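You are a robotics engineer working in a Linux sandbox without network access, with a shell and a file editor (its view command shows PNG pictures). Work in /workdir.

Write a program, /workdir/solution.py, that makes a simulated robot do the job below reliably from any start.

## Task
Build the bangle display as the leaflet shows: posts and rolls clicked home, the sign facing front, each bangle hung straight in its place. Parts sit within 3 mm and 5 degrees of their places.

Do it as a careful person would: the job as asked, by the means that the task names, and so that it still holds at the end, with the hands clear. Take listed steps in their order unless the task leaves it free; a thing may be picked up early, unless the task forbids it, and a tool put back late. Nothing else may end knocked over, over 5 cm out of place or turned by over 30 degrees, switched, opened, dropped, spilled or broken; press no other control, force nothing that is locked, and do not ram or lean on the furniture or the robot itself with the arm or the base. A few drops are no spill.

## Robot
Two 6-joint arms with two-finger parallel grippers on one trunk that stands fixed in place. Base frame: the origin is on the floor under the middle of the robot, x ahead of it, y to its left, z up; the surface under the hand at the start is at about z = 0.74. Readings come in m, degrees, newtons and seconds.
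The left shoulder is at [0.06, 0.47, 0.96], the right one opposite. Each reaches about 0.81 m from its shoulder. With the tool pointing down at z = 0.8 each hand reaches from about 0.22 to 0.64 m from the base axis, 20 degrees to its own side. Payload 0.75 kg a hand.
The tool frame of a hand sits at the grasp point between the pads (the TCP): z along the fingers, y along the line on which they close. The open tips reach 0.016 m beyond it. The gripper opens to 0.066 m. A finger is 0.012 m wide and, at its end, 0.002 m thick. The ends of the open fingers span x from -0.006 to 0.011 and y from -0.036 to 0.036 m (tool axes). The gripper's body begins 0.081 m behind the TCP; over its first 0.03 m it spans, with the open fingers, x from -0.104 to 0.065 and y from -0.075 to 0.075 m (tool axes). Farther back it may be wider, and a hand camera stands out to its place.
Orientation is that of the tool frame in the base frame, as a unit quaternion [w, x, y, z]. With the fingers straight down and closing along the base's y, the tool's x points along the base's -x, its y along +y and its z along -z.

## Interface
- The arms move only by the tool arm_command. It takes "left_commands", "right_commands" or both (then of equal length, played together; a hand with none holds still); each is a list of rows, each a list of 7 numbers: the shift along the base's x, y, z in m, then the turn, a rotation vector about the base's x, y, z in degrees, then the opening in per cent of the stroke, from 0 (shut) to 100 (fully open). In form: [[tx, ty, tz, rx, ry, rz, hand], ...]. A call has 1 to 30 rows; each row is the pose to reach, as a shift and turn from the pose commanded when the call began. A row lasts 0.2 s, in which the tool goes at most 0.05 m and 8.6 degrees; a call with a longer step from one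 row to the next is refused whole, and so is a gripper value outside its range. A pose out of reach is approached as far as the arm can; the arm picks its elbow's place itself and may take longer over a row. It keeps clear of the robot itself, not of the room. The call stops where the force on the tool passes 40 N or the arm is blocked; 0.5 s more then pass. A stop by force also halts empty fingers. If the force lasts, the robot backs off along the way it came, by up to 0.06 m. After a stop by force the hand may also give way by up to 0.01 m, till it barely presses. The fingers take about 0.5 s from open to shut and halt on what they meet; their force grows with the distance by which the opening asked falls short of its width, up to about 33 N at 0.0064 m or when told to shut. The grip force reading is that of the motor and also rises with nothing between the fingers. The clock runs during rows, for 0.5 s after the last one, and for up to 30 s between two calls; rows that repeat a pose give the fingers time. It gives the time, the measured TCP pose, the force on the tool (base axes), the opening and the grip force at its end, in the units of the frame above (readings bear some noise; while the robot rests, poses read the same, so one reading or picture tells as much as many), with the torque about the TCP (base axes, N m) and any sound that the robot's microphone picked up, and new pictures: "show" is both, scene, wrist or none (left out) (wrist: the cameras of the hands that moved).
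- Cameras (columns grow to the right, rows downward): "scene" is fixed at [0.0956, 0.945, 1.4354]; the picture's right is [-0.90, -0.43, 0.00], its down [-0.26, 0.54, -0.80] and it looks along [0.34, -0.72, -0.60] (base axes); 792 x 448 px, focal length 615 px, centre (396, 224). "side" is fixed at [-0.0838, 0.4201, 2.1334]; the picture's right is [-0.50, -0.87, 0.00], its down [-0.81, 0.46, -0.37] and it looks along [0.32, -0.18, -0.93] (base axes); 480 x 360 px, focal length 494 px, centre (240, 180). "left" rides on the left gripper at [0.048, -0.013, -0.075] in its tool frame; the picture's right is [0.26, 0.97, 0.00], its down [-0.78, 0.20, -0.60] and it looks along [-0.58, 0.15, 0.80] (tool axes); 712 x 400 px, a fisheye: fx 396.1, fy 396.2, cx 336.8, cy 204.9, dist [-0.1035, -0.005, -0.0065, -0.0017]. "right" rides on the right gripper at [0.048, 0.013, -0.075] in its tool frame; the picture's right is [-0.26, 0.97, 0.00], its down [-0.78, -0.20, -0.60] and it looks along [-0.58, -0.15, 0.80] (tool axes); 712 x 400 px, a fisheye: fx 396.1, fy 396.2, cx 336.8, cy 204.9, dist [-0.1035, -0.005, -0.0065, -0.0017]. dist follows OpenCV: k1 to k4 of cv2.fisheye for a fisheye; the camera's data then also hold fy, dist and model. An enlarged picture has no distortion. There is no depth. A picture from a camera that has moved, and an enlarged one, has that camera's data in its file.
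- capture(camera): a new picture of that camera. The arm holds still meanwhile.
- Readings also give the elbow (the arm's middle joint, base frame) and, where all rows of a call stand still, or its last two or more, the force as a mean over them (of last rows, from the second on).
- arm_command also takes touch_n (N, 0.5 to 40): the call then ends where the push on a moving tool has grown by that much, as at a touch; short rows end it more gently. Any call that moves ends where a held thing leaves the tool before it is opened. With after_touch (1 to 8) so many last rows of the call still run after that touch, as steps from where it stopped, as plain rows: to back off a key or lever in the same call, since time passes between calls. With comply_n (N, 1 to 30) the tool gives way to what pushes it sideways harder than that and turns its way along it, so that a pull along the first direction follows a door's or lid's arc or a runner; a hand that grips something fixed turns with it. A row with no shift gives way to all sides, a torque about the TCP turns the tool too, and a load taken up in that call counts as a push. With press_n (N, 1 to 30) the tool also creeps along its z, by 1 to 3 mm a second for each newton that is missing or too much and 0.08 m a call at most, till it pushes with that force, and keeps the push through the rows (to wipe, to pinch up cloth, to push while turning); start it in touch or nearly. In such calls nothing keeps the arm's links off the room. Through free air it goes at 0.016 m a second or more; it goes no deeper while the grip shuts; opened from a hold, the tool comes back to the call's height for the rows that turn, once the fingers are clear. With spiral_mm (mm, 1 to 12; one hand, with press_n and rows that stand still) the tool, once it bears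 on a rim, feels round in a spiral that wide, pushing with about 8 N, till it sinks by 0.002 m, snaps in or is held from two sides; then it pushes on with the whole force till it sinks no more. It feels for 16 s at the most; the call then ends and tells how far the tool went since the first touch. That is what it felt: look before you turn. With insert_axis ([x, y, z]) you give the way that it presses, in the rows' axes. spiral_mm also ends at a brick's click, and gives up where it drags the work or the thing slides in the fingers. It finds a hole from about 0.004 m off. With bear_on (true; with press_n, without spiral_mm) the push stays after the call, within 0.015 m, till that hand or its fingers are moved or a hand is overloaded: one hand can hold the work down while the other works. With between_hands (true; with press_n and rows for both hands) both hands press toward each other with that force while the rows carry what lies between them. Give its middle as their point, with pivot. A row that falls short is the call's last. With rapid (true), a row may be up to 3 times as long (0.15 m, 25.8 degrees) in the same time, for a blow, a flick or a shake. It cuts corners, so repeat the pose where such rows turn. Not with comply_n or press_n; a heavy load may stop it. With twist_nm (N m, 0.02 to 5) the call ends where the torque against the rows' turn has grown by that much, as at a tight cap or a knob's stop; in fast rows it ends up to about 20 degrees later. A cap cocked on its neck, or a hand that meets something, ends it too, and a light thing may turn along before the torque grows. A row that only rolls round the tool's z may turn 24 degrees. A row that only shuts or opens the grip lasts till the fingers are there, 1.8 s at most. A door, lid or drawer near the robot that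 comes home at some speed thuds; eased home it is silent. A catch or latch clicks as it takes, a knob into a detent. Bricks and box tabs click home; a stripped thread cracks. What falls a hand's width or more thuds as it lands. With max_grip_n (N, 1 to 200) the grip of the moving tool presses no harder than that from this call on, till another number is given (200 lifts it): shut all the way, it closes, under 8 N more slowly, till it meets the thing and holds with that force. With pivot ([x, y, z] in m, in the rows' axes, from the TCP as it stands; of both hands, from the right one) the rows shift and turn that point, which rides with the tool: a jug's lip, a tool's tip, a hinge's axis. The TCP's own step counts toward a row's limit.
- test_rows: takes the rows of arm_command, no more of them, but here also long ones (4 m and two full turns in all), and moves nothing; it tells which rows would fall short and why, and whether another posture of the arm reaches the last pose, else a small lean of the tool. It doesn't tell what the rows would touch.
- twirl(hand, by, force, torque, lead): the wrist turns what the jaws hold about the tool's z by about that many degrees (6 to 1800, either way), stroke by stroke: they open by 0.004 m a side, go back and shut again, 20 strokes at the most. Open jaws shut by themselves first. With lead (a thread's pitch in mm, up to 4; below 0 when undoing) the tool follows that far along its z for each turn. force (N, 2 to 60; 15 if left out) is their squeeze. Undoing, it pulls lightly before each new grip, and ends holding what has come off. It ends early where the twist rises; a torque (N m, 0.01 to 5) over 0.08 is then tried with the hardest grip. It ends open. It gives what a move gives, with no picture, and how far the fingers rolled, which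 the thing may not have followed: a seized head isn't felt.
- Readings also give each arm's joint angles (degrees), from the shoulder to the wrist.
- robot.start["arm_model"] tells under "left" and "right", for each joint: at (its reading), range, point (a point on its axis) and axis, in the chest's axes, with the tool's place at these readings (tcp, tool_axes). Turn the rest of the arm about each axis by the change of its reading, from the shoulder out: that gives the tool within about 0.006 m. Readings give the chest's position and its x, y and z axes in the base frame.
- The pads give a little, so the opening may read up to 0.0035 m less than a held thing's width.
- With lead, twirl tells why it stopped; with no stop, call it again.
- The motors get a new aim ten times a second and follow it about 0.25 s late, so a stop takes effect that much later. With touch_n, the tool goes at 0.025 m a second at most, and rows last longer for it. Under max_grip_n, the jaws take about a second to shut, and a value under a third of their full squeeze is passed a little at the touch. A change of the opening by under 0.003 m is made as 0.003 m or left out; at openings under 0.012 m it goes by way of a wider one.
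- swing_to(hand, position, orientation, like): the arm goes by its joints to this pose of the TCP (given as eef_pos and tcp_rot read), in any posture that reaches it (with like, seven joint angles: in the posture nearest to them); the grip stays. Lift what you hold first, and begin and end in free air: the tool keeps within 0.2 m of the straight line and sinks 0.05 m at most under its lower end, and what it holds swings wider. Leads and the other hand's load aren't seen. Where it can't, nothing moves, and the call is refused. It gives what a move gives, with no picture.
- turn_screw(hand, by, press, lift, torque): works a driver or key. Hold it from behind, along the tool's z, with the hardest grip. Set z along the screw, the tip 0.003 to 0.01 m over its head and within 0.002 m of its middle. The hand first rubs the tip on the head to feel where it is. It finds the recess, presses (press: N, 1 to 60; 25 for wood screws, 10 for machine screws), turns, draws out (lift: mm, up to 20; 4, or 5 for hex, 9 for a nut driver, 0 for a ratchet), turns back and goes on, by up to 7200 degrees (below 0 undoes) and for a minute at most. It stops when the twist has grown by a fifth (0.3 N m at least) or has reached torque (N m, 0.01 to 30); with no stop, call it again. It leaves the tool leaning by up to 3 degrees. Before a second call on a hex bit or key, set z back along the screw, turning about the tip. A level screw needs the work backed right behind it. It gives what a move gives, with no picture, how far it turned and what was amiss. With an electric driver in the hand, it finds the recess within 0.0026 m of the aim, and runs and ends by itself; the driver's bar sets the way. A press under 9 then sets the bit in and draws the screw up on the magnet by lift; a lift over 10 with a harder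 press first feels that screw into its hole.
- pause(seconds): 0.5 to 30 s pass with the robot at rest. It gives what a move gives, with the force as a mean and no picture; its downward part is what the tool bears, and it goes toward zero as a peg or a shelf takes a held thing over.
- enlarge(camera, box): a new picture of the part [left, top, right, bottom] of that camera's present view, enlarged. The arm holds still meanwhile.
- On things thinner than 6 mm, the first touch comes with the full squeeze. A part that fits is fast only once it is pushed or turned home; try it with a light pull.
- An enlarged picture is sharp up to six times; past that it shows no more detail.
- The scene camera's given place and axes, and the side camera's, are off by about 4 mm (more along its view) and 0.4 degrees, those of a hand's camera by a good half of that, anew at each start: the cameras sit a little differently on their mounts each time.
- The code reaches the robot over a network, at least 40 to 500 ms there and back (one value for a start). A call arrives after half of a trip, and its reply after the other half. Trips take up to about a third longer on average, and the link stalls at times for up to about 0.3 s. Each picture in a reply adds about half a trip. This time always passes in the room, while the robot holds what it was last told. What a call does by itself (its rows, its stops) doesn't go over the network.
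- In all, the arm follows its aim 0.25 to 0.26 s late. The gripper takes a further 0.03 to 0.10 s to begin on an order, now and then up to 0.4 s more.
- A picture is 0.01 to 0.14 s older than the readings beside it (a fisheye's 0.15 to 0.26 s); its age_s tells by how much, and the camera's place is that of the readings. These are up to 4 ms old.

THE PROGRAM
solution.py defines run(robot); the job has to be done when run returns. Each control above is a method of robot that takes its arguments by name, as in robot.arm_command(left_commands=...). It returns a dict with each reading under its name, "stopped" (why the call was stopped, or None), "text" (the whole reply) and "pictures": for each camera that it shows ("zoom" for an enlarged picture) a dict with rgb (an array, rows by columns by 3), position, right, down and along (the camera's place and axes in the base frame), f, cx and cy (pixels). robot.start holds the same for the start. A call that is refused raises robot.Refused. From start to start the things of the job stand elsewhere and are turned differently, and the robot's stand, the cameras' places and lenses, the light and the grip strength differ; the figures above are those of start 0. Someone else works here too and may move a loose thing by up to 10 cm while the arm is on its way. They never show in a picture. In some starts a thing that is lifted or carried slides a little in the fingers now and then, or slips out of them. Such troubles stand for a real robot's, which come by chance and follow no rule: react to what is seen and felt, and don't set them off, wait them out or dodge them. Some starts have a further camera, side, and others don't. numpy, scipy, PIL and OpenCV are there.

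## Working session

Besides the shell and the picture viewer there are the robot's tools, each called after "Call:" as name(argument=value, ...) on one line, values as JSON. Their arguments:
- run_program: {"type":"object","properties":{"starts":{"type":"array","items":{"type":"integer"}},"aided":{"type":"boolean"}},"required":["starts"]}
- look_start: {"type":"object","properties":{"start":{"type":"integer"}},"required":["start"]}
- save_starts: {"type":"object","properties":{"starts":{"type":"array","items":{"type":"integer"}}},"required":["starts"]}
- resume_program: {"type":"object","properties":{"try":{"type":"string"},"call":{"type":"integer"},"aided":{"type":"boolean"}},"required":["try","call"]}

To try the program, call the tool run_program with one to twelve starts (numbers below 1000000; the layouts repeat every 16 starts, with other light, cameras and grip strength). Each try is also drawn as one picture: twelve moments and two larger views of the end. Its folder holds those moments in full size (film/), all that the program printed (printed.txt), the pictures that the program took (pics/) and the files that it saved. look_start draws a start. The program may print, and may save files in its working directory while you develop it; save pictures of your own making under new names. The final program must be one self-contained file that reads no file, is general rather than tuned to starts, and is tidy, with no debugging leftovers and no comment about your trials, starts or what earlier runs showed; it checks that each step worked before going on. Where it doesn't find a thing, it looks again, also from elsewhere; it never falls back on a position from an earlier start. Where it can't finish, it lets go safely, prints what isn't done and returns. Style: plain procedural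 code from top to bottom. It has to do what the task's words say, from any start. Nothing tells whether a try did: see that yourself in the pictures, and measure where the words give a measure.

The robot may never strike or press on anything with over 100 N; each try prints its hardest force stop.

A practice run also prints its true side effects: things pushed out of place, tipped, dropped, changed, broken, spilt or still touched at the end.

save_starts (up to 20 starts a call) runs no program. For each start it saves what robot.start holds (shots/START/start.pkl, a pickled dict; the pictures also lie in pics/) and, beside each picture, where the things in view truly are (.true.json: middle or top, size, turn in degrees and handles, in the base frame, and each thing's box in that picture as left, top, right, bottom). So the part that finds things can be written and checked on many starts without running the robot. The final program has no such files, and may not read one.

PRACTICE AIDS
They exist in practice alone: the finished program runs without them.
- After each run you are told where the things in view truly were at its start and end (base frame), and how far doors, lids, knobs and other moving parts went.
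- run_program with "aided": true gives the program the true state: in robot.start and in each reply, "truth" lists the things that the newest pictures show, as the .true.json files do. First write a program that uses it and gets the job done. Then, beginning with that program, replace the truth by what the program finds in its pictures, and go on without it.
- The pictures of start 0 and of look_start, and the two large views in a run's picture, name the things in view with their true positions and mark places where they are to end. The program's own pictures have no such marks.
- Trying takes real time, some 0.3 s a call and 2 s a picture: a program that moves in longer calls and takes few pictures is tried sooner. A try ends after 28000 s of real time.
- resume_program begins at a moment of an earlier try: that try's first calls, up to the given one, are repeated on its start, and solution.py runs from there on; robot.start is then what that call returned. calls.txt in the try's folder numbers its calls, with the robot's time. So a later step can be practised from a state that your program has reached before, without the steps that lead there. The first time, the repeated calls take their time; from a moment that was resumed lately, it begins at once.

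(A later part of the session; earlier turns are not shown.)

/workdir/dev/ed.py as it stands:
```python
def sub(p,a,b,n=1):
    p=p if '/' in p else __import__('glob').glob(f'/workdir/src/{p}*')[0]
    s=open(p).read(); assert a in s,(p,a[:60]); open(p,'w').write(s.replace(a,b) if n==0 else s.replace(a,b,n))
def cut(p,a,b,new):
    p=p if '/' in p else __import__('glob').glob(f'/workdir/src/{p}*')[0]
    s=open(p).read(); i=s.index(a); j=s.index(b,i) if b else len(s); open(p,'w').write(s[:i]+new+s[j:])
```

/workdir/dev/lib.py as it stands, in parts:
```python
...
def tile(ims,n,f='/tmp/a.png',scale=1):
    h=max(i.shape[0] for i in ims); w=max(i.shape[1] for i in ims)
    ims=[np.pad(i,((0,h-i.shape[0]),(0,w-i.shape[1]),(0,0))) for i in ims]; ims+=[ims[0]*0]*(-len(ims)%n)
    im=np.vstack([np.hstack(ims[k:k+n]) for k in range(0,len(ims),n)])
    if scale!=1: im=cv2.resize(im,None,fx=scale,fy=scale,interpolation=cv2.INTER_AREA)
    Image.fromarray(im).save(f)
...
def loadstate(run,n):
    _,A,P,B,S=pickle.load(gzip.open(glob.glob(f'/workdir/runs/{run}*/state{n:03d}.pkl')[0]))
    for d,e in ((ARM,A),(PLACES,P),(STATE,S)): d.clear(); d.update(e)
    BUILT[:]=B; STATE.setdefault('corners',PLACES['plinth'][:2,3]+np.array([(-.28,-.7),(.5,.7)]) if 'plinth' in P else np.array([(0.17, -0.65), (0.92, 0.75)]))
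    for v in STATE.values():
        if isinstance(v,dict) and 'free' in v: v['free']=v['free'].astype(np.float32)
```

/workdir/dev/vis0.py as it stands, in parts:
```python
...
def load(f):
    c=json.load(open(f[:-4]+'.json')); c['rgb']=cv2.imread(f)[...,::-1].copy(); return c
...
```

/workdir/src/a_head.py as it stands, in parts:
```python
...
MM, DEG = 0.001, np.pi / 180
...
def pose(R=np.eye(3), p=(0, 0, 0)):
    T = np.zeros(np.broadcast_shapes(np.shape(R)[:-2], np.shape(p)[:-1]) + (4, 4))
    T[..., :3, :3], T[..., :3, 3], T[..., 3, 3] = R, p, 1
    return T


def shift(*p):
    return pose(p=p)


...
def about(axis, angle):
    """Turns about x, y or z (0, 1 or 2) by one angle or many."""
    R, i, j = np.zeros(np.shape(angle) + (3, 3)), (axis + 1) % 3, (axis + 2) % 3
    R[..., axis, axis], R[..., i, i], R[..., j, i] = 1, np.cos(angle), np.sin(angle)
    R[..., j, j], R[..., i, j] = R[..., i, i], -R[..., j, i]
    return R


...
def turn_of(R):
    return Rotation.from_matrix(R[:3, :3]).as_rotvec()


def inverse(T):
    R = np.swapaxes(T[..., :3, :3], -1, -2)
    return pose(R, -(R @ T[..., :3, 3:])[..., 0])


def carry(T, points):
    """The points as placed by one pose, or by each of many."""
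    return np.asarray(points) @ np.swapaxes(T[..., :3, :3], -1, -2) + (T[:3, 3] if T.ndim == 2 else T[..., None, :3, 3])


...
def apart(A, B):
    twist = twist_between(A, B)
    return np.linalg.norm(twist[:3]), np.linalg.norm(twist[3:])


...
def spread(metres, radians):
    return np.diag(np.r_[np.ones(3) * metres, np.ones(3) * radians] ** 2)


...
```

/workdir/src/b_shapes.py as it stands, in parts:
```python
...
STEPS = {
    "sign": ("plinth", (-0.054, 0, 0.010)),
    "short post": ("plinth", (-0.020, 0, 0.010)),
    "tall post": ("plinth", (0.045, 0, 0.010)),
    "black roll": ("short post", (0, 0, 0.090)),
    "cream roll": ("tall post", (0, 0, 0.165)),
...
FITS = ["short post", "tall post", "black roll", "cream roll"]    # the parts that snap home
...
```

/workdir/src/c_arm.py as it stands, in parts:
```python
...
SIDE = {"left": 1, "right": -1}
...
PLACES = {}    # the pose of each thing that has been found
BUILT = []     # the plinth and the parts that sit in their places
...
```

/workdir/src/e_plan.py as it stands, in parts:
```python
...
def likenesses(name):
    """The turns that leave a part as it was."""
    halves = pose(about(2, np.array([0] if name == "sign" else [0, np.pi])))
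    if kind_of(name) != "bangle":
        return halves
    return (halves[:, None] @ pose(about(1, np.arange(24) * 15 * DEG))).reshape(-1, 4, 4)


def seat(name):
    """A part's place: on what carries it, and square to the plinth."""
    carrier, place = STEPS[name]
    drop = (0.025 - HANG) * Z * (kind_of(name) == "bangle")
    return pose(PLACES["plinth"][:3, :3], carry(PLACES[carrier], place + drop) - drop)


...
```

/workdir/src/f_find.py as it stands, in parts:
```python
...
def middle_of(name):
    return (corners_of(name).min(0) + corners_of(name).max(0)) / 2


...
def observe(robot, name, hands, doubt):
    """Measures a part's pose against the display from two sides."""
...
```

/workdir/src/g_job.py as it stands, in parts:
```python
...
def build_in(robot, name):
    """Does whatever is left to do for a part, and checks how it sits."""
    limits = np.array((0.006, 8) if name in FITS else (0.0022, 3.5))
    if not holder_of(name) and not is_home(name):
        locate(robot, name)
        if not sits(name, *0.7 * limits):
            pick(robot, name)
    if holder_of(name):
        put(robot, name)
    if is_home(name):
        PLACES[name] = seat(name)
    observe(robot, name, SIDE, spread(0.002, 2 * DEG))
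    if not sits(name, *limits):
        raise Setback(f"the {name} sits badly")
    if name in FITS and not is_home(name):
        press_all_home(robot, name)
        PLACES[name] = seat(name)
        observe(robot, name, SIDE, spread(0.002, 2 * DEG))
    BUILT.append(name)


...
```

Call:
run_program(starts=[174,175,176,177,178,179,180,181,182,183,184,186], aided=true)

```text
start 174: the program ran to its end; ended at 1619 s after 526 calls; force stops 0; side effects: none; picture: runs/021_start174/film.png
truly, at the start (base frame, m): orange bangle middle [0.397, -0.158, 0.745], turned -157.0 degrees; blue bangle middle [0.469, 0.167, 0.745], turned 57.0 degrees; pink bangle middle [0.397, -0.287, 0.745], turned -97.0 degrees; green bangle middle [0.433, 0.341, 0.745], turned -83.0 degrees; name sign middle [0.399, 0.052, 0.76], turned -173.0 degrees; short post middle [0.558, 0.232, 0.747], turned 175.0 degrees; black roll middle [0.634, 0.23, 0.759], turned -88.0 degrees; tall post middle [0.491, -0.269, 0.748], turned 1.0 degrees; cream roll middle [0.616, -0.264, 0.753], turned 110.0 degrees; marble plinth middle [0.555, 0.0, 0.752], turned -90.0 degrees
truly, at the end (base frame, m): orange bangle middle [0.536, 0.047, 0.849], turned 180.0 degrees; blue bangle middle [0.534, -0.047, 0.849], turned 1.0 degrees; pink bangle middle [0.599, 0.048, 0.925], turned 1.0 degrees; green bangle middle [0.601, -0.046, 0.925], turned -180.0 degrees; name sign middle [0.501, -0.001, 0.77], turned -89.0 degrees; short post middle [0.535, 0.0, 0.8], turned 92.0 degrees; black roll middle [0.535, 0.0, 0.859], turned -91.0 degrees; tall post middle [0.6, 0.001, 0.838], turned 90.0 degrees; cream roll middle [0.6, 0.001, 0.934], turned -89.0 degrees
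The display is built.

start 175: the program ran to its end; ended at 1647 s after 500 calls; force stops 0; side effects: none; picture: runs/021_start175/film.png
truly, at the start (base frame, m): orange bangle middle [0.272, -0.083, 0.745], turned -100.0 degrees; blue bangle middle [0.312, 0.126, 0.745], turned -107.0 degrees; pink bangle middle [0.278, -0.249, 0.745], turned 154.0 degrees; green bangle middle [0.372, 0.413, 0.745], turned -37.0 degrees; name sign middle [0.262, 0.019, 0.76], turned -93.0 degrees; short post middle [0.378, 0.242, 0.747], turned -148.0 degrees; black roll middle [0.568, 0.243, 0.759], turned -112.0 degrees; tall post middle [0.395, -0.183, 0.748], turned 6.0 degrees; cream roll middle [0.459, -0.172, 0.759], turned -94.0 degrees; marble plinth middle [0.455, 0.05, 0.752], turned -90.0 degrees
truly, at the end (base frame, m): orange bangle middle [0.436, 0.098, 0.849], turned 0.0 degrees; blue bangle middle [0.434, 0.003, 0.849], turned -180.0 degrees; pink bangle middle [0.5, 0.097, 0.925], turned -179.0 degrees; green bangle middle [0.5, 0.003, 0.925], turned 179.0 degrees; name sign middle [0.401, 0.05, 0.77], turned -90.0 degrees; short post middle [0.435, 0.05, 0.8], turned 91.0 degrees; black roll middle [0.435, 0.05, 0.859], turned -91.0 degrees; tall post middle [0.5, 0.05, 0.838], turned -91.0 degrees; cream roll middle [0.5, 0.05, 0.934], turned -90.0 degrees
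The display is built.

start 176: the program ran to its end; ended at 1707 s after 540 calls; force stops 0; side effects: none; picture: runs/021_start176/film.png
truly, at the start (base frame, m): orange bangle middle [0.265, 0.007, 0.745], turned 99.0 degrees; blue bangle middle [0.255, 0.292, 0.745], turned -97.0 degrees; pink bangle middle [0.258, -0.113, 0.745], turned -111.0 degrees; green bangle middle [0.365, 0.432, 0.745], turned -5.0 degrees; name sign middle [0.359, 0.268, 0.76], turned -97.0 degrees; short post middle [0.41, 0.314, 0.747], turned -178.0 degrees; black roll middle [0.478, 0.43, 0.753], turned 100.0 degrees; tall post middle [0.394, -0.105, 0.748], turned -25.0 degrees; cream roll middle [0.52, -0.08, 0.759], turned -85.0 degrees; marble plinth middle [0.455, 0.15, 0.752], turned -90.0 degrees; leaflet middle [0.669, 0.408, 0.873], turned -91.0 degrees
truly, at the end (base frame, m): orange bangle middle [0.435, 0.197, 0.849], turned 180.0 degrees; blue bangle middle [0.435, 0.102, 0.849], turned 178.0 degrees; pink bangle middle [0.499, 0.197, 0.925], turned 0.0 degrees; green bangle middle [0.502, 0.103, 0.924], turned 180.0 degrees; name sign middle [0.401, 0.15, 0.77], turned -91.0 degrees; short post middle [0.435, 0.15, 0.8], turned 91.0 degrees; black roll middle [0.435, 0.15, 0.859], turned 90.0 degrees; tall post middle [0.5, 0.15, 0.838], turned -89.0 degrees; cream roll middle [0.5, 0.15, 0.934], turned -88.0 degrees; leaflet middle [0.669, 0.408, 0.873], turned -91.0 degrees; marble plinth middle [0.455, 0.15, 0.752], turned -90.0 degrees
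The display is built.

start 177: the program ran to its end; ended at 1688 s after 558 calls; force stops 0; side effects: none; picture: runs/021_start177/film.png
truly, at the start (base frame, m): orange bangle middle [0.293, -0.127, 0.745], turned -86.0 degrees; blue bangle middle [0.306, 0.202, 0.745], turned 17.0 degrees; pink bangle middle [0.32, -0.276, 0.745], turned -110.0 degrees; green bangle middle [0.342, 0.374, 0.745], turned -115.0 degrees; name sign middle [0.315, 0.077, 0.76], turned 74.0 degrees; short post middle [0.427, 0.206, 0.747], turned 155.0 degrees; black roll middle [0.579, 0.266, 0.753], turned 58.0 degrees; tall post middle [0.447, -0.179, 0.748], turned -27.0 degrees; cream roll middle [0.612, -0.147, 0.759], turned -84.0 degrees; marble plinth middle [0.505, 0.05, 0.752], turned -90.0 degrees
truly, at the end (base frame, m): orange bangle middle [0.487, 0.097, 0.849], turned -2.0 degrees; blue bangle middle [0.485, 0.004, 0.849], turned -2.0 degrees; pink bangle middle [0.552, 0.094, 0.924], turned 179.0 degrees; green bangle middle [0.551, 0.0, 0.924], turned -2.0 degrees; name sign middle [0.453, 0.051, 0.77], turned -92.0 degrees; short post middle [0.487, 0.05, 0.8], turned 88.0 degrees; black roll middle [0.487, 0.05, 0.859], turned 89.0 degrees; tall post middle [0.552, 0.048, 0.838], turned -91.0 degrees; cream roll middle [0.552, 0.048, 0.934], turned -90.0 degrees
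Setback: an arm finds no free way.
The display is built.

start 178: the program ran to its end; ended at 1599 s after 476 calls; force stops 0; side effects: none; picture: runs/021_start178/film.png
truly, at the start (base frame, m): orange bangle middle [0.389, -0.129, 0.745], turned -79.0 degrees; blue bangle middle [0.407, 0.114, 0.745], turned -147.0 degrees; pink bangle middle [0.389, -0.278, 0.745], turned -94.0 degrees; green bangle middle [0.371, 0.26, 0.745], turned -82.0 degrees; name sign middle [0.41, -0.001, 0.76], turned -89.0 degrees; short post middle [0.515, 0.238, 0.747], turned 171.0 degrees; black roll middle [0.644, 0.196, 0.753], turned -104.0 degrees; tall post middle [0.479, -0.266, 0.748], turned 1.0 degrees; cream roll middle [0.608, -0.193, 0.759], turned -68.0 degrees; marble plinth middle [0.555, 0.0, 0.752], turned -90.0 degrees
truly, at the end (base frame, m): orange bangle middle [0.535, 0.048, 0.849], turned 0.0 degrees; blue bangle middle [0.535, -0.046, 0.849], turned 180.0 degrees; pink bangle middle [0.6, 0.046, 0.925], turned 0.0 degrees; green bangle middle [0.599, -0.048, 0.925], turned 0.0 degrees; name sign middle [0.501, 0.001, 0.77], turned -91.0 degrees; short post middle [0.535, 0.001, 0.8], turned 90.0 degrees; black roll middle [0.535, 0.001, 0.859], turned 90.0 degrees; tall post middle [0.6, 0.0, 0.838], turned 89.0 degrees; cream roll middle [0.6, 0.0, 0.934], turned -91.0 degrees
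The display is built.

start 179: the program ran to its end; ended at 1560 s after 499 calls; force stops 0; side effects: none; picture: runs/021_start179/film.png
truly, at the start (base frame, m): orange bangle middle [0.299, -0.16, 0.745], turned -83.0 degrees; blue bangle middle [0.26, 0.15, 0.745], turned -94.0 degrees; pink bangle middle [0.394, -0.364, 0.745], turned -116.0 degrees; green bangle middle [0.396, 0.38, 0.745], turned -167.0 degrees; name sign middle [0.314, 0.007, 0.76], turned -28.0 degrees; short post middle [0.388, 0.205, 0.747], turned 179.0 degrees; black roll middle [0.477, 0.217, 0.759], turned -119.0 degrees; tall post middle [0.481, -0.235, 0.748], turned 0.0 degrees; cream roll middle [0.545, -0.193, 0.759], turned -77.0 degrees; marble plinth middle [0.455, 0.0, 0.752], turned -90.0 degrees; leaflet middle [0.723, 0.246, 0.873], turned -104.0 degrees
truly, at the end (base frame, m): orange bangle middle [0.436, 0.047, 0.849], turned 0.0 degrees; blue bangle middle [0.434, -0.046, 0.849], turned -180.0 degrees; pink bangle middle [0.499, 0.047, 0.924], turned 1.0 degrees; green bangle middle [0.5, -0.047, 0.925], turned 179.0 degrees; name sign middle [0.401, 0.0, 0.77], turned -90.0 degrees; short post middle [0.435, 0.0, 0.8], turned 91.0 degrees; black roll middle [0.435, 0.0, 0.859], turned -91.0 degrees; tall post middle [0.5, 0.0, 0.838], turned 89.0 degrees; cream roll middle [0.5, 0.0, 0.934], turned -89.0 degrees
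Setback: the grip missed the green bangle.
The display is built.

start 180: the program ran to its end; ended at 1645 s after 514 calls; force stops 0; side effects: none; picture: runs/021_start180/film.png
truly, at the start (base frame, m): orange bangle middle [0.356, -0.118, 0.745], turned -97.0 degrees; blue bangle middle [0.306, 0.189, 0.745], turned -103.0 degrees; pink bangle middle [0.346, -0.232, 0.745], turned -150.0 degrees; green bangle middle [0.319, 0.302, 0.745], turned -108.0 degrees; name sign middle [0.34, 0.002, 0.76], turned -97.0 degrees; short post middle [0.408, 0.127, 0.747], turned 178.0 degrees; black roll middle [0.536, 0.238, 0.759], turned -100.0 degrees; tall post middle [0.485, -0.214, 0.748], turned 22.0 degrees; cream roll middle [0.564, -0.182, 0.759], turned -86.0 degrees; marble plinth middle [0.505, 0.05, 0.752], turned -90.0 degrees; leaflet middle [0.701, 0.277, 0.873], turned -93.0 degrees
truly, at the end (base frame, m): orange bangle middle [0.487, 0.096, 0.85], turned 0.0 degrees; blue bangle middle [0.484, 0.003, 0.85], turned 180.0 degrees; pink bangle middle [0.549, 0.096, 0.925], turned 1.0 degrees; green bangle middle [0.552, 0.002, 0.925], turned 0.0 degrees; name sign middle [0.451, 0.049, 0.77], turned -90.0 degrees; short post middle [0.485, 0.05, 0.8], turned 91.0 degrees; black roll middle [0.485, 0.05, 0.859], turned -92.0 degrees; tall post middle [0.55, 0.05, 0.838], turned -89.0 degrees; cream roll middle [0.55, 0.05, 0.934], turned -88.0 degrees; leaflet middle [0.701, 0.277, 0.873], turned -93.0 degrees
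Setback: the sign does not go in.
The display is built.

start 181: the program ran to its end; ended at 1753 s after 570 calls; force stops 0; side effects: none; picture: runs/021_start181/film.png
truly, at the start (base frame, m): orange bangle middle [0.308, -0.033, 0.745], turned 161.0 degrees; blue bangle middle [0.277, 0.195, 0.745], turned 133.0 degrees; pink bangle middle [0.318, -0.301, 0.745], turned -75.0 degrees; green bangle middle [0.356, 0.345, 0.745], turned -69.0 degrees; name sign middle [0.293, 0.099, 0.76], turned 160.0 degrees; short post middle [0.512, 0.205, 0.747], turned 148.0 degrees; black roll middle [0.441, 0.279, 0.759], turned -90.0 degrees; tall post middle [0.425, -0.168, 0.748], turned -16.0 degrees; cream roll middle [0.564, -0.139, 0.759], turned -104.0 degrees; marble plinth middle [0.455, 0.05, 0.752], turned -90.0 degrees
truly, at the end (base frame, m): orange bangle middle [0.436, 0.098, 0.85], turned -179.0 degrees; blue bangle middle [0.435, 0.004, 0.85], turned 0.0 degrees; pink bangle middle [0.499, 0.099, 0.925], turned -179.0 degrees; green bangle middle [0.501, 0.005, 0.924], turned -179.0 degrees; name sign middle [0.402, 0.05, 0.77], turned -90.0 degrees; short post middle [0.436, 0.05, 0.8], turned 91.0 degrees; black roll middle [0.436, 0.05, 0.859], turned -91.0 degrees; tall post middle [0.501, 0.051, 0.838], turned 89.0 degrees; cream roll middle [0.501, 0.051, 0.934], turned -89.0 degrees; leaflet middle [0.697, 0.309, 0.873], turned -79.0 degrees
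Setback: the tall post sits badly.
Setback: the orange bangle sits badly.
The display is built.

start 182: the program ran to its end; ended at 1559 s after 484 calls; force stops 0; side effects: none; picture: runs/021_start182/film.png
truly, at the start (base frame, m): orange bangle middle [0.313, -0.138, 0.745], turned -6.0 degrees; blue bangle middle [0.304, 0.172, 0.745], turned -67.0 degrees; pink bangle middle [0.287, -0.27, 0.745], turned -93.0 degrees; green bangle middle [0.354, 0.32, 0.745], turned -145.0 degrees; name sign middle [0.307, 0.006, 0.76], turned 172.0 degrees; short post middle [0.454, 0.184, 0.747], turned 151.0 degrees; black roll middle [0.529, 0.196, 0.759], turned -92.0 degrees; tall post middle [0.456, -0.278, 0.748], turned 18.0 degrees; cream roll middle [0.542, -0.245, 0.759], turned -97.0 degrees; marble plinth middle [0.455, 0.0, 0.752], turned -90.0 degrees
truly, at the end (base frame, m): orange bangle middle [0.435, 0.046, 0.849], turned 0.0 degrees; blue bangle middle [0.434, -0.048, 0.849], turned -179.0 degrees; pink bangle middle [0.499, 0.047, 0.925], turned 1.0 degrees; green bangle middle [0.501, -0.047, 0.924], turned -180.0 degrees; name sign middle [0.401, 0.0, 0.77], turned -90.0 degrees; short post middle [0.435, -0.001, 0.8], turned 92.0 degrees; black roll middle [0.435, -0.001, 0.859], turned -91.0 degrees; tall post middle [0.5, 0.0, 0.838], turned 89.0 degrees; cream roll middle [0.5, 0.0, 0.934], turned -88.0 degrees
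The display is built.

start 183: the program ran to its end; ended at 1554 s after 529 calls; force stops 0; side effects: none; picture: runs/021_start183/film.png
truly, at the start (base frame, m): orange bangle middle [0.416, -0.141, 0.745], turned -114.0 degrees; blue bangle middle [0.379, 0.166, 0.745], turned -118.0 degrees; pink bangle middle [0.415, -0.251, 0.745], turned -175.0 degrees; green bangle middle [0.379, 0.286, 0.745], turned -108.0 degrees; name sign middle [0.378, 0.045, 0.76], turned 137.0 degrees; short post middle [0.478, 0.216, 0.747], turned 176.0 degrees; black roll middle [0.673, 0.172, 0.759], turned -75.0 degrees; tall post middle [0.542, -0.246, 0.748], turned 9.0 degrees; cream roll middle [0.668, -0.233, 0.759], turned -105.0 degrees; marble plinth middle [0.555, 0.0, 0.752], turned -90.0 degrees
truly, at the end (base frame, m): orange bangle middle [0.534, 0.048, 0.849], turned -1.0 degrees; blue bangle middle [0.535, -0.045, 0.849], turned -1.0 degrees; pink bangle middle [0.599, 0.048, 0.925], turned 0.0 degrees; green bangle middle [0.6, -0.046, 0.924], turned 179.0 degrees; name sign middle [0.501, 0.002, 0.77], turned -91.0 degrees; short post middle [0.535, 0.001, 0.8], turned 90.0 degrees; black roll middle [0.535, 0.001, 0.859], turned -90.0 degrees; tall post middle [0.6, 0.001, 0.838], turned 89.0 degrees; cream roll middle [0.6, 0.001, 0.934], turned -90.0 degrees
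The display is built.

start 184: the program ran to its end; ended at 1887 s after 583 calls; force stops 0; side effects: none; picture: runs/021_start184/film.png
truly, at the start (base frame, m): orange bangle middle [0.397, -0.23, 0.745], turned -86.0 degrees; blue bangle middle [0.333, 0.158, 0.745], turned -88.0 degrees; pink bangle middle [0.282, -0.171, 0.745], turned -116.0 degrees; green bangle middle [0.374, 0.328, 0.745], turned 176.0 degrees; name sign middle [0.322, 0.077, 0.76], turned -28.0 degrees; short post middle [0.408, 0.216, 0.747], turned -178.0 degrees; black roll middle [0.504, 0.25, 0.753], turned -115.0 degrees; tall post middle [0.511, -0.222, 0.748], turned -8.0 degrees; cream roll middle [0.583, -0.187, 0.759], turned -93.0 degrees; marble plinth middle [0.455, 0.0, 0.752], turned -90.0 degrees; leaflet middle [0.719, 0.173, 0.873], turned -87.0 degrees
truly, at the end (base frame, m): orange bangle middle [0.434, 0.044, 0.849], turned -180.0 degrees; blue bangle middle [0.437, -0.049, 0.849], turned -180.0 degrees; pink bangle middle [0.499, 0.049, 0.924], turned 175.0 degrees; green bangle middle [0.501, -0.047, 0.925], turned 180.0 degrees; name sign middle [0.401, 0.0, 0.77], turned -90.0 degrees; short post middle [0.435, 0.0, 0.8], turned 91.0 degrees; black roll middle [0.435, 0.0, 0.859], turned 91.0 degrees; tall post middle [0.5, 0.0, 0.838], turned 89.0 degrees; cream roll middle [0.5, 0.0, 0.934], turned -89.0 degrees
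Setback: the blue bangle sits badly.
Setback: the green bangle sits badly.
The display is built.

start 186: the program ran to its end; ended at 1567 s after 495 calls; force stops 0; side effects: none; picture: runs/021_start186/film.png
truly, at the start (base frame, m): orange bangle middle [0.27, -0.102, 0.745], turned -79.0 degrees; blue bangle middle [0.279, 0.151, 0.745], turned 154.0 degrees; pink bangle middle [0.287, -0.268, 0.745], turned -90.0 degrees; green bangle middle [0.294, 0.272, 0.745], turned -58.0 degrees; name sign middle [0.292, -0.018, 0.76], turned -23.0 degrees; short post middle [0.392, 0.281, 0.747], turned -174.0 degrees; black roll middle [0.477, 0.257, 0.759], turned -97.0 degrees; tall post middle [0.414, -0.182, 0.748], turned 33.0 degrees; cream roll middle [0.564, -0.161, 0.759], turned -116.0 degrees; marble plinth middle [0.455, 0.05, 0.752], turned -90.0 degrees
truly, at the end (base frame, m): orange bangle middle [0.434, 0.098, 0.849], turned 0.0 degrees; blue bangle middle [0.434, 0.004, 0.849], turned 0.0 degrees; pink bangle middle [0.5, 0.098, 0.925], turned -180.0 degrees; green bangle middle [0.499, 0.003, 0.924], turned 180.0 degrees; name sign middle [0.401, 0.051, 0.77], turned -90.0 degrees; short post middle [0.434, 0.051, 0.8], turned 91.0 degrees; black roll middle [0.434, 0.051, 0.859], turned -90.0 degrees; tall post middle [0.499, 0.05, 0.838], turned 89.0 degrees; cream roll middle [0.499, 0.05, 0.934], turned -91.0 degrees; leaflet middle [0.652, 0.417, 0.873], turned -94.0 degrees
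The display is built.
```

```bash
cd /workdir; grep -n ">>" runs/021_*/log.txt | grep -v "heard: snap'\]" | sed 's/  */ /g' | cut -c1-160; grep SETBACK runs/021_*/log.txt | sed 's/  */ /g'; W=150 dev/lg 021_start184 240 600 "anchor|refine|locate|grip|choice|put |pick |free_h|swing|survey|found|table|bear" | sed 's/ trim.*//' | awk '/build_in blue/{p=1} p' | cut -c1-130
```

```text
runs/021_start177/log.txt:249 SETBACK an arm finds no free way
runs/021_start179/log.txt:381 SETBACK the grip missed the green bangle
runs/021_start180/log.txt: 58 SETBACK the sign does not go in
runs/021_start181/log.txt:164 SETBACK the tall post sits badly
runs/021_start181/log.txt:372 SETBACK the orange bangle sits badly
runs/021_start184/log.txt:278 SETBACK the blue bangle sits badly
runs/021_start184/log.txt:460 SETBACK the green bangle sits badly
240 build_in blue bangle t=769
250 ease 2 [-0.75 -0.45 0.61]mm [-0.31 -0.08 0.14]deg
256 ease 1 [0.47 -1.33 -0.55]mm [0. -0.04 -0.06]deg
260 observed blue bangle [-1.2 -57.94 8.83]mm [0.57 -0.11 -0.4]deg truth ([0.434, -0.106, 0.86], 179.0, 91)
263 ease 1 [0.82 -1.33 -0.29]mm [0.14 0.35 -0.14]deg
268 observed blue bangle [0.33 0.62 9.52]mm [0.25 0.05 -0.09]deg truth ([0.436, -0.048, 0.857], 179.0, 91)
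270 ease 2 [1.08 -0.41 1.67]mm [0.18 -0.42 -0.24]deg
270 let_go right t=875
278 observed blue bangle [0.62 -2.55 0.99]mm [0.68 0. -0.43]deg truth ([0.437, -0.049, 0.849], 180.0, 90)
278 SETBACK the blue bangle sits badly
298 build_in blue bangle t=958
309 ease 3 [-0.2 -1.03 1.29]mm [0.05 -0.17 -0.1]deg
315 ease 1 [0.51 -1.25 -0.59]mm [-0.19 -0.32 -0.05]deg
320 observed blue bangle [-0.16 -55.57 10.2]mm [-1.21 -0.49 0.96]deg truth ([0.436, -0.104, 0.86], -178.0, 89)
323 ease 1 [0.94 0.18 1.41]mm [0.48 -0.31 -0.2]deg
329 observed blue bangle [0.22 2.36 8.25]mm [0.94 -0.51 -0.35]deg truth ([0.436, -0.046, 0.856], 179.0, 90)
332 ease 3 [0.37 -0.72 1.1]mm [-0.03 -0.24 -0.12]deg
332 let_go right t=1068
340 observed blue bangle [0.39 -0.86 -0.27]mm [-1.08 0. 0.32]deg truth ([0.437, -0.049, 0.849], -180.0, 90)
340 build_in orange bangle t=1092
349 ease 2 [0.02 0.13 0.22]mm [0.21 0.17 0.32]deg
351 pass_on orange bangle t=1126
361 ease 4 [0.55 0. -0.92]mm [0.03 0.16 0.01]deg
362 let_go right t=1165
371 ease 1 [0.17 -0.78 -0.61]mm [-0.15 -0.03 0.02]deg
375 observed orange bangle [-1.06 52.7 10.44]mm [1.3 -0.24 -2.28]deg truth ([0.433, 0.098, 0.86], 178.0, 91)
376 ease 1 [0.18 -0.22 0.44]mm [-0.18 0.16 0.11]deg
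380 observed orange bangle [0.34 56.31 10.03]mm [-0.05 -0.1 0.25]deg truth ([0.435, 0.101, 0.86], 179.0, 90)
383 ease 1 [-0.14 -0.71 -0.15]mm [-0.3 0.25 0.08]deg
388 observed orange bangle [1.73 -2.45 7.56]mm [0.15 -0.05 -2.96]deg truth ([0.435, 0.043, 0.857], 178.0, 90)
390 ease 2 [0.14 -0.61 0.75]mm [-0.21 -0.13 0.17]deg
390 let_go left t=1267
400 observed orange bangle [0.29 -1.76 0.12]mm [0.22 -0. 0.1]deg truth ([0.434, 0.044, 0.849], -180.0, 90)
400 build_in green bangle t=1305
408 ease 2 [1.36 -0.12 -0.42]mm [0.1 -0.11 0.08]deg
410 pass_on green bangle t=1336
418 ease 2 [0.33 -0.74 -0.25]mm [0.05 -0.04 -0.12]deg
419 let_go left t=1371
427 ease 1 [0.23 -1.75 -0.2]mm [0.13 -0.21 -0.36]deg
433 observed green bangle [-0.26 -54.76 13.13]mm [1.91 -0.38 -3.07]deg truth ([0.5, -0.101, 0.936], 178.0, 90)
434 ease 1 [-0.04 -1.02 -0.2]mm [0.08 -0.12 -0.04]deg
438 observed green bangle [0.64 -57.59 11.43]mm [-1.22 -0.23 0.56]deg truth ([0.501, -0.104, 0.935], -179.0, 91)
441 ease 1 [0.36 -1.36 0.37]mm [-0.04 -0.19 -0.12]deg
448 observed green bangle [-0.44 0.74 7.1]mm [0.43 -0.31 -0.8]deg truth ([0.5, -0.045, 0.931], 180.0, 90)
451 ease 3 [-0.31 0.64 1.2]mm [0.32 -0.2 0.]deg
451 let_go right t=1484
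460 observed green bangle [-0.15 2.25 1.4]mm [-0.23 0. 0.17]deg truth ([0.501, -0.044, 0.925], -180.0, 90)
460 SETBACK the green bangle sits badly
479 build_in green bangle t=1565
490 ease 2 [-0.85 0.1 -0.32]mm [-0.01 -0.22 0.26]deg
496 ease 1 [-0.05 -1.2 -0.17]mm [-0.03 -0.32 -0.26]deg
500 observed green bangle [-1.68 -55.58 11.51]mm [0.46 -0.39 -1.48]deg truth ([0.499, -0.102, 0.936], 179.0, 89)
503 ease 1 [0.05 -1.46 -0.1]mm [-0.26 -0.18 -0.27]deg
506 observed green bangle [0.25 0.32 8.24]mm [-0.06 -0.32 0.16]deg truth ([0.501, -0.046, 0.931], -180.0, 90)
509 ease 3 [0.18 -0.14 1.79]mm [0.27 -0.15 0.03]deg
509 let_go right t=1650
519 observed green bangle [-0.2 -0.52 1.44]mm [0.01 0. -0.38]deg truth ([0.501, -0.047, 0.925], 180.0, 90)
519 build_in pink bangle t=1679
530 ease 3 [0.76 0.85 0.01]mm [-0.14 -0.06 -0.01]deg
536 ease 1 [0.17 0.08 -0.05]mm [-0.49 -0.04 0.18]deg
542 observed pink bangle [-1.6 54.47 10.23]mm [-0.85 -0.24 -0.08]deg truth ([0.497, 0.104, 0.933], 54.0, 92)
545 ease 1 [-0.34 0.01 1.56]mm [-0.26 -0.11 0.]deg
549 observed pink bangle [-0.51 -0.02 7.63]mm [-1.41 -0.29 0.86]deg truth ([0.498, 0.049, 0.931], 46.0, 91)
552 ease 3 [-0.63 0.3 1.35]mm [-0.01 -0.53 0.17]deg
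552 let_go left t=1785
561 observed pink bangle [0.41 -0.26 0.43]mm [-0.3 0. 2.08]deg truth ([0.499, 0.049, 0.924], 175.0, 90)
561 check_all t=1812
567 observed sign [-0.38 -0.14 -0.1]mm [0.21 -0.12 -0.31]deg truth ([0.401, 0.0, 0.77], -90.0, 0)
572 observed blue bangle [0.11 -1.2 -0.27]mm [-0.03 0. 0.17]deg truth ([0.437, -0.049, 0.849], -180.0, 90)
576 observed orange bangle [0.25 -1.24 -0.69]mm [0.69 -0. 0.21]deg truth ([0.434, 0.044, 0.849], -180.0, 90)
580 observed green bangle [0.39 0.31 0.55]mm [-0.01 0. -0.19]deg truth ([0.501, -0.047, 0.925], 180.0, 90)
583 end t=1887 real 2257 cpu 248 ['plinth', 'short post', 'tall post', 'black roll', 'cream roll', 'pink bangle', 'sign', 'blue ba
```

```bash
cd /workdir && grep -E "observed (sign|short|tall|black|cream)" runs/021_start184/log.txt | sed 's/  */ /g' | awk '{print}' | grep -E "0\.77\]|0\.8\]|0\.838\]|0\.859\]|0\.934\]" | cut -c1-140; W=150 dev/lg 021_start184 552 583 | grep -E "refine|anchor"; python3 - <<'E'
exec(open('dev/lib.py').read())
d='runs/021_start184/'
ims=[]
for n in (561,576):
    b=cv2.imread(sorted(glob.glob(d+f'o{n}_*'))[-1])[...,::-1]; ims+=[b[:,k*712:(k+1)*712] for k in range(2)]
tile(ims,2)
E
```

```text
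 57 observed sign [-0.69 -0.29 0.31]mm [-0.06 0.54 -0.42]deg truth ([0.401, 0.0, 0.77], -90.0, 0)
108 observed short post [-0.01 -0.01 0.8 ]mm [-0.01 -0.42 0.94]deg truth ([0.435, 0.0, 0.8], 91.0, 0)
152 observed tall post [1. 1.18 1.43]mm [ 0.59 -0.71 -0.73]deg truth ([0.5, 0.0, 0.838], 89.0, 0)
194 observed black roll [ 0.03 -1.49 -0.37]mm [ 0.52 -1.2 1.55]deg truth ([0.435, 0.0, 0.859], 91.0, 0)
240 observed cream roll [-0.47 2.13 -0.69]mm [ 0.58 -3.08 1.16]deg truth ([0.5, 0.0, 0.934], -89.0, 0)
567 observed sign [-0.38 -0.14 -0.1 ]mm [ 0.21 -0.12 -0.31]deg truth ([0.401, 0.0, 0.77], -90.0, 0)
559 anchor left True 0.68 [-1.17 -2.03 -0.98]mm [-0.06 -0.18 -0.16]deg 
561 refine pink bangle 2 0.95 [0.42 -0.22 0.43]mm [-0.3 0. 2.08]deg o561_071
567 refine sign 2 0.93 [0.31 0.14 -0.41]mm [0.27 -0.66 0.12]deg o567_072
572 anchor left True 0.62 [0.27 1.56 0.33]mm [-0.31 0.05 -0.1]deg 
572 refine blue bangle 2 0.85 [-0.17 -0.3 0.]mm [1.04 0. -0.14]deg o572_073
576 refine orange bangle 2 0.92 [0.05 0.48 -0.81]mm [0.47 -0. 0.09]deg o576_074
580 anchor left True 0.59 [-1.78 -1.08 -0.45]mm [0.47 -0.49 0.06]deg 
580 refine green bangle 2 0.96 [0.65 0.75 -0.89]mm [-0.02 0. 0.18]deg o580_075
```

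View /tmp/a.png

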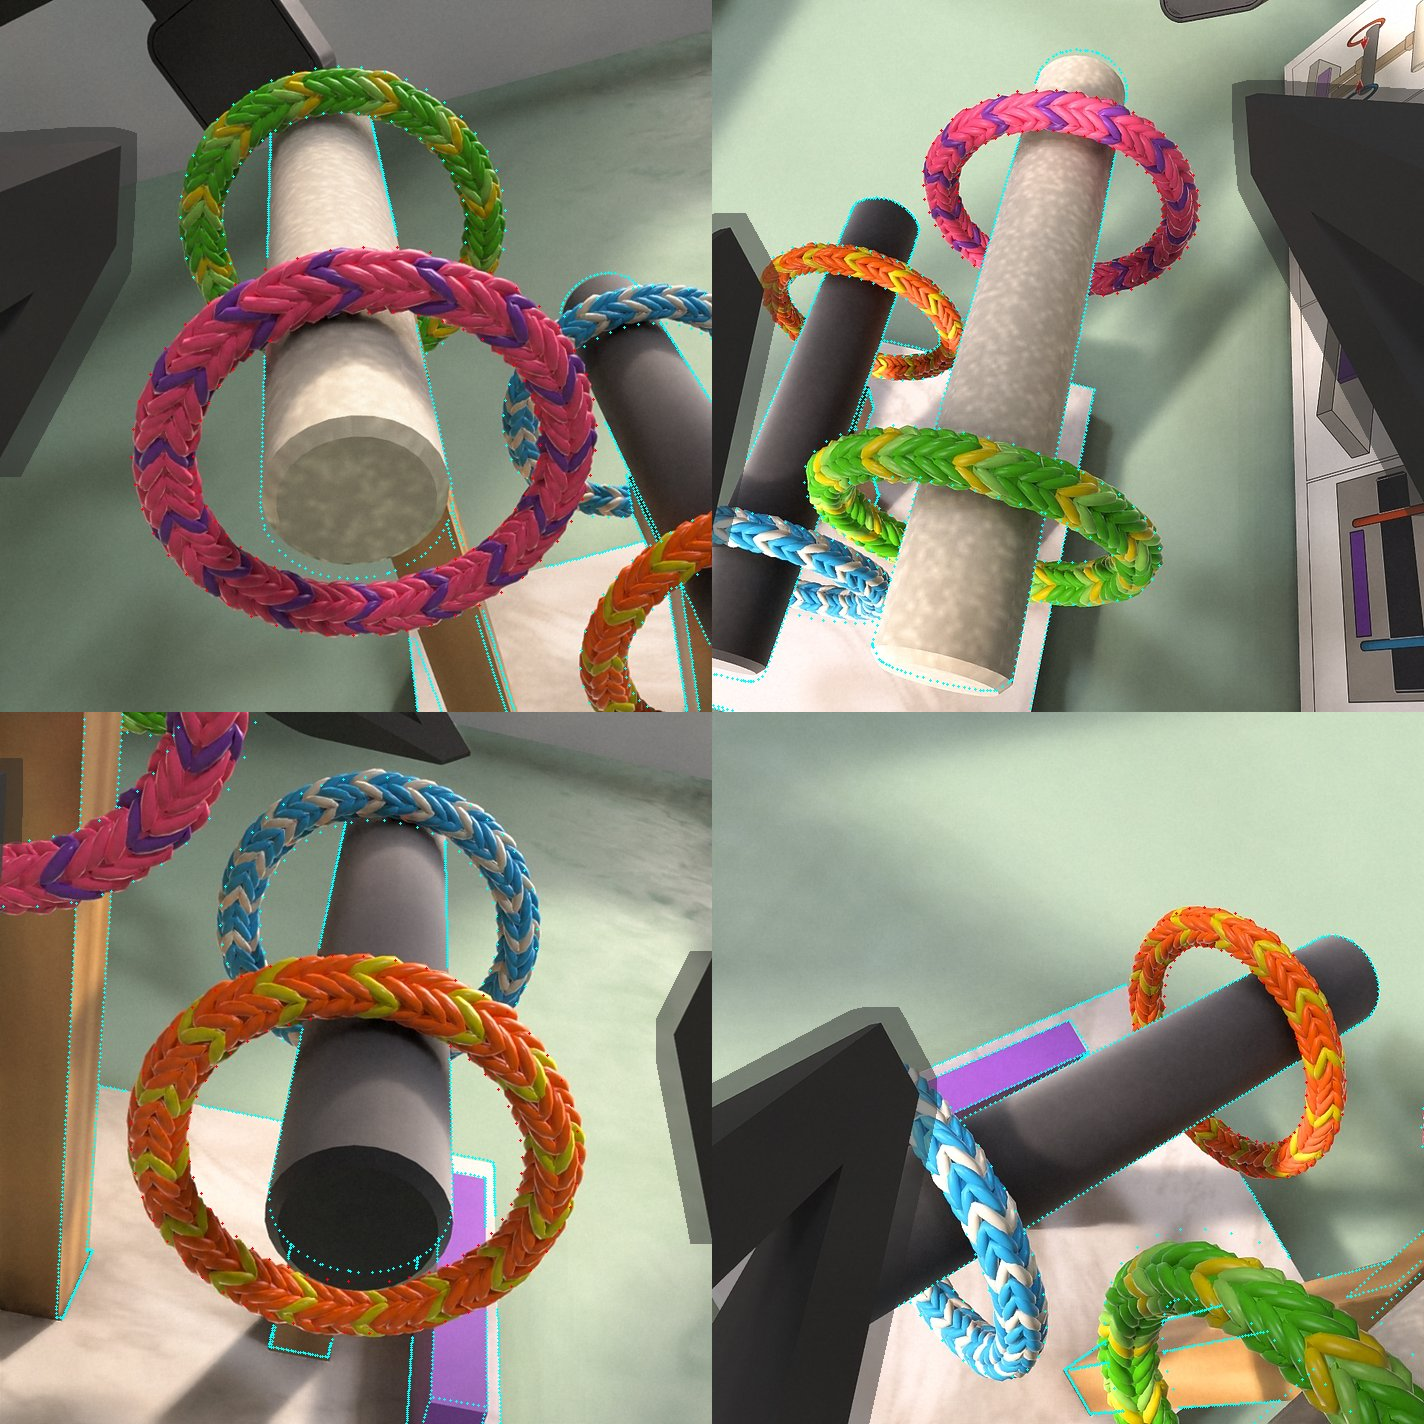

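```bash
cd /workdir && cat > /tmp/s.py <<'E'
exec(open('dev/lib.py').read())
rows={n:[] for n in FITS+['sign']}
for d in sorted(glob.glob('runs/01[789]_*')+glob.glob('runs/02[01]_*')):
    th={}
    for n,name,kw,r,A in pickle.load(open(d+'/replies.pkl','rb')):
        for t in r.get('truth') or []: th[t['name']]=t
    loadstate(d[5:],int(sorted(glob.glob(d+'/state*.pkl'))[-1][-7:-4]))
    if len(BUILT)<8: continue
    p=th['marble plinth']; P=pose(about(2,(p['yaw']+90)*DEG),np.array(p['centre'])-.012*Z)
    for n in rows:
        c,pl=STEPS[n]; nominal=shift(*pl)@(shift(*STEPS[c][1]) if c!='plinth' else pose())
        t=th['name sign' if n=='sign' else n]; mid=carry(nominal,middle_of(n))
        O=inverse(PLACES['plinth'])@PLACES[n]; O=min((O@l for l in likenesses(n)),key=lambda U:apart(U,nominal)[1])
        rows[n].append(np.r_[(carry(inverse(P),np.array(t['centre']))-mid)*1e3,(t['yaw']-p['yaw']+90)%180-90,t['tilt'],(carry(O,middle_of(n))-mid)*1e3,turn_of(O)/DEG])
for n,R in rows.items():
    R=np.array(R); print(n,len(R),'\n truth xyz yaw tilt: mean',R[:,:5].mean(0),'std',R[:,:5].std(0),'max',abs(R[:,:5]).max(0),'\n obs: mean',R[:,5:].mean(0),'std',R[:,5:].std(0),'max',abs(R[:,5:]).max(0),'yaw resid',np.std(R[:,3]-R[:,10]).round(2),'corr xy',[np.corrcoef(R[:,k],R[:,5+k])[0,1].round(2) for k in (0,1)])
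E
python3 /tmp/s.py
```

```text
short post 58 
 truth xyz yaw tilt: mean [-0.   -0.02  0.    0.86  0.  ] std [0.   0.34 0.   0.51 0.  ] max [0.01 1.   0.   2.   0.  ] 
 obs: mean [-0.1   0.01  0.42  0.03 -0.02  0.93] std [0.31 0.36 0.24 0.15 0.21 0.43] max [1.26 1.83 1.02 0.6  1.   1.59] yaw resid 0.44 corr xy [np.float64(0.29), np.float64(0.01)]
tall post 58 
 truth xyz yaw tilt: mean [ 0.   -0.09  0.5  -0.19  0.  ] std [0.01 0.49 0.   0.92 0.  ] max [0.04 1.   0.5  2.   0.  ] 
 obs: mean [ 0.05  0.03  0.55  0.02 -0.05 -0.21] std [0.47 0.25 0.39 0.17 0.23 0.74] max [1.61 1.02 1.84 0.65 0.89 1.35] yaw resid 0.43 corr xy [np.float64(0.26), np.float64(-0.26)]
black roll 58 
 truth xyz yaw tilt: mean [-0.   -0.02  0.    0.07  0.  ] std [0.   0.34 0.   0.93 0.  ] max [0.01 1.   0.   2.   0.  ] 
 obs: mean [-0.12 -0.02  0.52  0.03 -0.31  0.14] std [0.5  0.35 0.31 0.14 0.43 1.01] max [1.72 1.68 1.39 0.52 1.41 2.16] yaw resid 0.44 corr xy [np.float64(0.23), np.float64(0.01)]
cream roll 58 
 truth xyz yaw tilt: mean [ 0.   -0.09  0.    0.4   0.  ] std [0.01 0.49 0.   1.24 0.  ] max [0.04 1.   0.   3.   0.  ] 
 obs: mean [-0.11  0.02  0.54  0.04 -0.38  0.41] std [0.79 0.42 0.5  0.18 0.73 1.06] max [3.07 1.43 1.69 0.57 3.43 2.99] yaw resid 0.47 corr xy [np.float64(0.2), np.float64(-0.18)]
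sign 58 
 truth xyz yaw tilt: mean [ 0.09 -0.06  0.   -0.14  0.  ] std [0.28 0.44 0.   0.39 0.  ] max [1.01 1.   0.   1.   0.  ] 
 obs: mean [-0.13 -0.09  0.05 -0.01 -0.02 -0.11] std [0.4  0.27 0.3  0.21 0.23 0.35] max [1.93 0.72 0.78 1.05 0.79 2.11] yaw resid 0.49 corr xy [np.float64(-0.08), np.float64(0.34)]
```

```bash
cd /workdir && cat > /tmp/e.py <<'E'
exec(open('/workdir/dev/ed.py').read())
sub('g','''        observe(robot, name, SIDE, spread(0.002, 2 * DEG))
    BUILT.append(name)


def check_all''','''        observe(robot, name, SIDE, spread(0.002, 2 * DEG))
    if name in FITS:    # a fit that is home has play only about its upright
        x, y, _ = PLACES[name][:3, 0] @ seat(name)[:3, :3]
        PLACES[name] = seat(name) @ pose(about(2, np.arctan(y / x)))
    BUILT.append(name)


def check_all''')
E
python3 /tmp/e.py; F="anchor|refine|found|table|swing"; dev/lg 021_start177 215 256 "$F|bear [0-9]* 2 " | sed 's/ trim.*//'; echo; dev/lg 021_start181 140 185 "$F" | sed 's/ trim.*//'
```

```text
217 ease 3 [1.12 -0.22 1.63]mm [0.31 -0.32 -0.12]deg
218 grip left 0 -> 24.6 32.6
219 put black roll t=640
223 ease 1 [0.3 0.41 -0.33]mm [-0.16 -0.13 0.16]deg
229 observed black roll [-0.47 -1.31 50.02]mm [-0.07 5.48 0.94]deg truth ([0.487, 0.05, 0.909], 90.0, 6)
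230 ease 1 [0.06 -1.19 1.19]mm [-0.35 -0.28 -0.07]deg
233 observed black roll [-0.53 -2.16 50.71]mm [-0.23 0.42 -0.28]deg truth ([0.485, 0.049, 0.91], 89.0, 0)
234 ease 1 [0.06 0.08 0.7]mm [-0.16 -0.09 -0.02]deg
240 observed black roll [-0.54 -1.65 22.38]mm [-0.3 -0.4 -0.17]deg truth ([0.485, 0.049, 0.882], 89.0, 1)
241 ease 1 [-0.06 -0.51 -0.43]mm [-0.26 -0.1 0.02]deg
242 bear 1 8 part-seat [-0.42 0.34 2.75]mm [-0.27 0.13 0.28]deg F[-0.8 2. 4.2] w24.6
243 bear 2 5 part-seat [0.05 0.36 1.25]mm [-0.41 0.01 0.49]deg F[-2.3 3.1 6.7] w24.6
246 >> arm_command ['heard: snap']
247 bear 0.0 3 part-seat [-0.05 -0.15 -0.04]mm [-0.02 0.05 0.68]deg F[-1.8 1.6 2.2] w24.6
247 let_go left t=734
248 grip left 41 -> 40.6 0.3
249 SETBACK an arm finds no free way
249 free_hands t=739
249 let_go left t=739
250 grip left 57 -> 56.6 0.1
256 survey t=775

140 observed tall post [0.01 -1.24 21.83]mm [-0.08 0.22 0.34]deg truth ([0.5, 0.049, 0.859], 90.0, 0)
147 ease 7 [-0.15 -0.18 -0.05]mm [-0.04 -0.09 0.08]deg
148 bear 1 8 part-seat [-0.56 -0.53 4.29]mm [0.24 0.64 -0.33]deg F[-3.3 -4.9 0.8] w23.0
149 bear 2 5 part-seat [-0.73 -0.52 1.35]mm [0.62 0.96 -0.61]deg F[-1.8 -4. 3.9] w23.0
150 bear 4 2 part-seat [-0.3 0.86 0.88]mm [1.14 1.11 -1.07]deg F[-2.3 -4.2 10.3] w23.0
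151 bear 6 2 part-seat [-0.69 2.4 0.83]mm [1.85 1.68 -1.26]deg F[-1.8 -4.6 11.5] w23.0
152 bear 8 2 part-seat [-3.43 3.9 1.]mm [2.72 2.8 -1.62]deg F[-1. -4.3 15.5] w23.1
153 bear 10 2 part-seat [-6.47 4.68 0.83]mm [3.32 3.78 -2.05]deg F[-1.2 -4.4 18.3] w23.1
154 >> arm_command ['heard: snap']
154 bear 12 2 part-seat [-12.56 8.99 -2.13]mm [4.09 5.16 -1.92]deg F[1.5 -0.7 20.9] w23.6
155 bear 0.0 3 part-seat [-2.52 2.54 -3.55]mm [0.72 1.22 -0.41]deg F[-1.7 -0.7 -2.3] w23.0
155 let_go right t=462
156 grip right 39 -> 38.9 0.1
164 observed tall post [0.05 -0.07 172.99]mm [179.91 -0.92 -0.05]deg truth ([0.501, 0.051, 0.838], 89.0, 0)
164 SETBACK the tall post sits badly
164 free_hands t=491
167 survey t=507
185 build_in tall post t=545
```

```bash
cd /workdir && F="anchor|found|table|swing"; dev/lg 021_start180 44 76 "$F" | sed 's/ trim.*//'; echo; dev/lg 021_start179 370 395 "$F" | sed 's/ trim.*//'
```

```text
 46 refine sign 2 0.72 [-0.7 1.17 -0.68]mm [1.06 0.16 -0.56]deg o046_004
 46 observed sign [-5.74 -0.82 29.18]mm [-5.62 6.48 -0.34]deg truth ([0.448, 0.052, 0.798], -89.0, 10)
 56 ease 10 [1.85 1.72 -4.1]mm [0.12 -0.41 0.25]deg
 58 bear 2 42 part-seat [1.42 -0.13 10.28]mm [-0.23 0.03 -0.43]deg F[-9.4 12.3 19.3] w10.9
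 58 SETBACK the sign does not go in
 58 free_hands t=183
 61 build_in sign t=194
 61 put sign t=194
 63 ease 1 [0.49 0.5 -0.89]mm [0.19 0.04 0.24]deg
 68 refine sign 2 0.75 [-1.45 -0.45 -9.34]mm [1.28 2.27 1.]deg o068_005
 68 observed sign [-6.1 -3.62 19.78]mm [-5.42 8.65 1.27]deg truth ([0.448, 0.048, 0.788], -89.0, 10)
 70 ease 2 [0.41 0.91 0.38]mm [-0.12 -0.06 0.08]deg
 76 refine sign 2 0.75 [-1.62 -0.18 -1.24]mm [-0.73 0.42 -0.99]deg o076_006
 76 observed sign [-7.01 -3.09 28.35]mm [-7.61 6.87 -1.14]deg truth ([0.448, 0.049, 0.798], -91.0, 10)

370 ease 4 [-0.35 -1.24 0.14]mm [-0.16 -0.02 -0.18]deg
371 grip left 0 -> 9.6 32.8
372 put green bangle t=1152
372 pass_on green bangle t=1152
377 refine green bangle 1 0.80 [-3.9 -4.33 9.32]mm [1.31 0.39 0.85]deg o377_040
380 ease 2 [-0.21 -1.46 -1.35]mm [0.01 0.1 0.11]deg
381 grip right 0 -> 0.0 26.0
381 SETBACK the grip missed the green bangle
381 free_hands t=1184
381 let_go right t=1184
382 grip right 16 -> 16.1 0.0
385 build_in green bangle t=1196
385 put green bangle t=1196
385 pass_on green bangle t=1196
388 refine green bangle 1 0.66 [-2.65 -2.3 2.74]mm [-1.76 -0.46 -0.74]deg o388_041
392 ease 3 [0.07 -0.03 -0.75]mm [-0.27 -0.07 -0.12]deg
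393 grip right 0 -> 9.6 33.2
393 let_go left t=1218
394 grip left 26 -> 25.7 0.1
```

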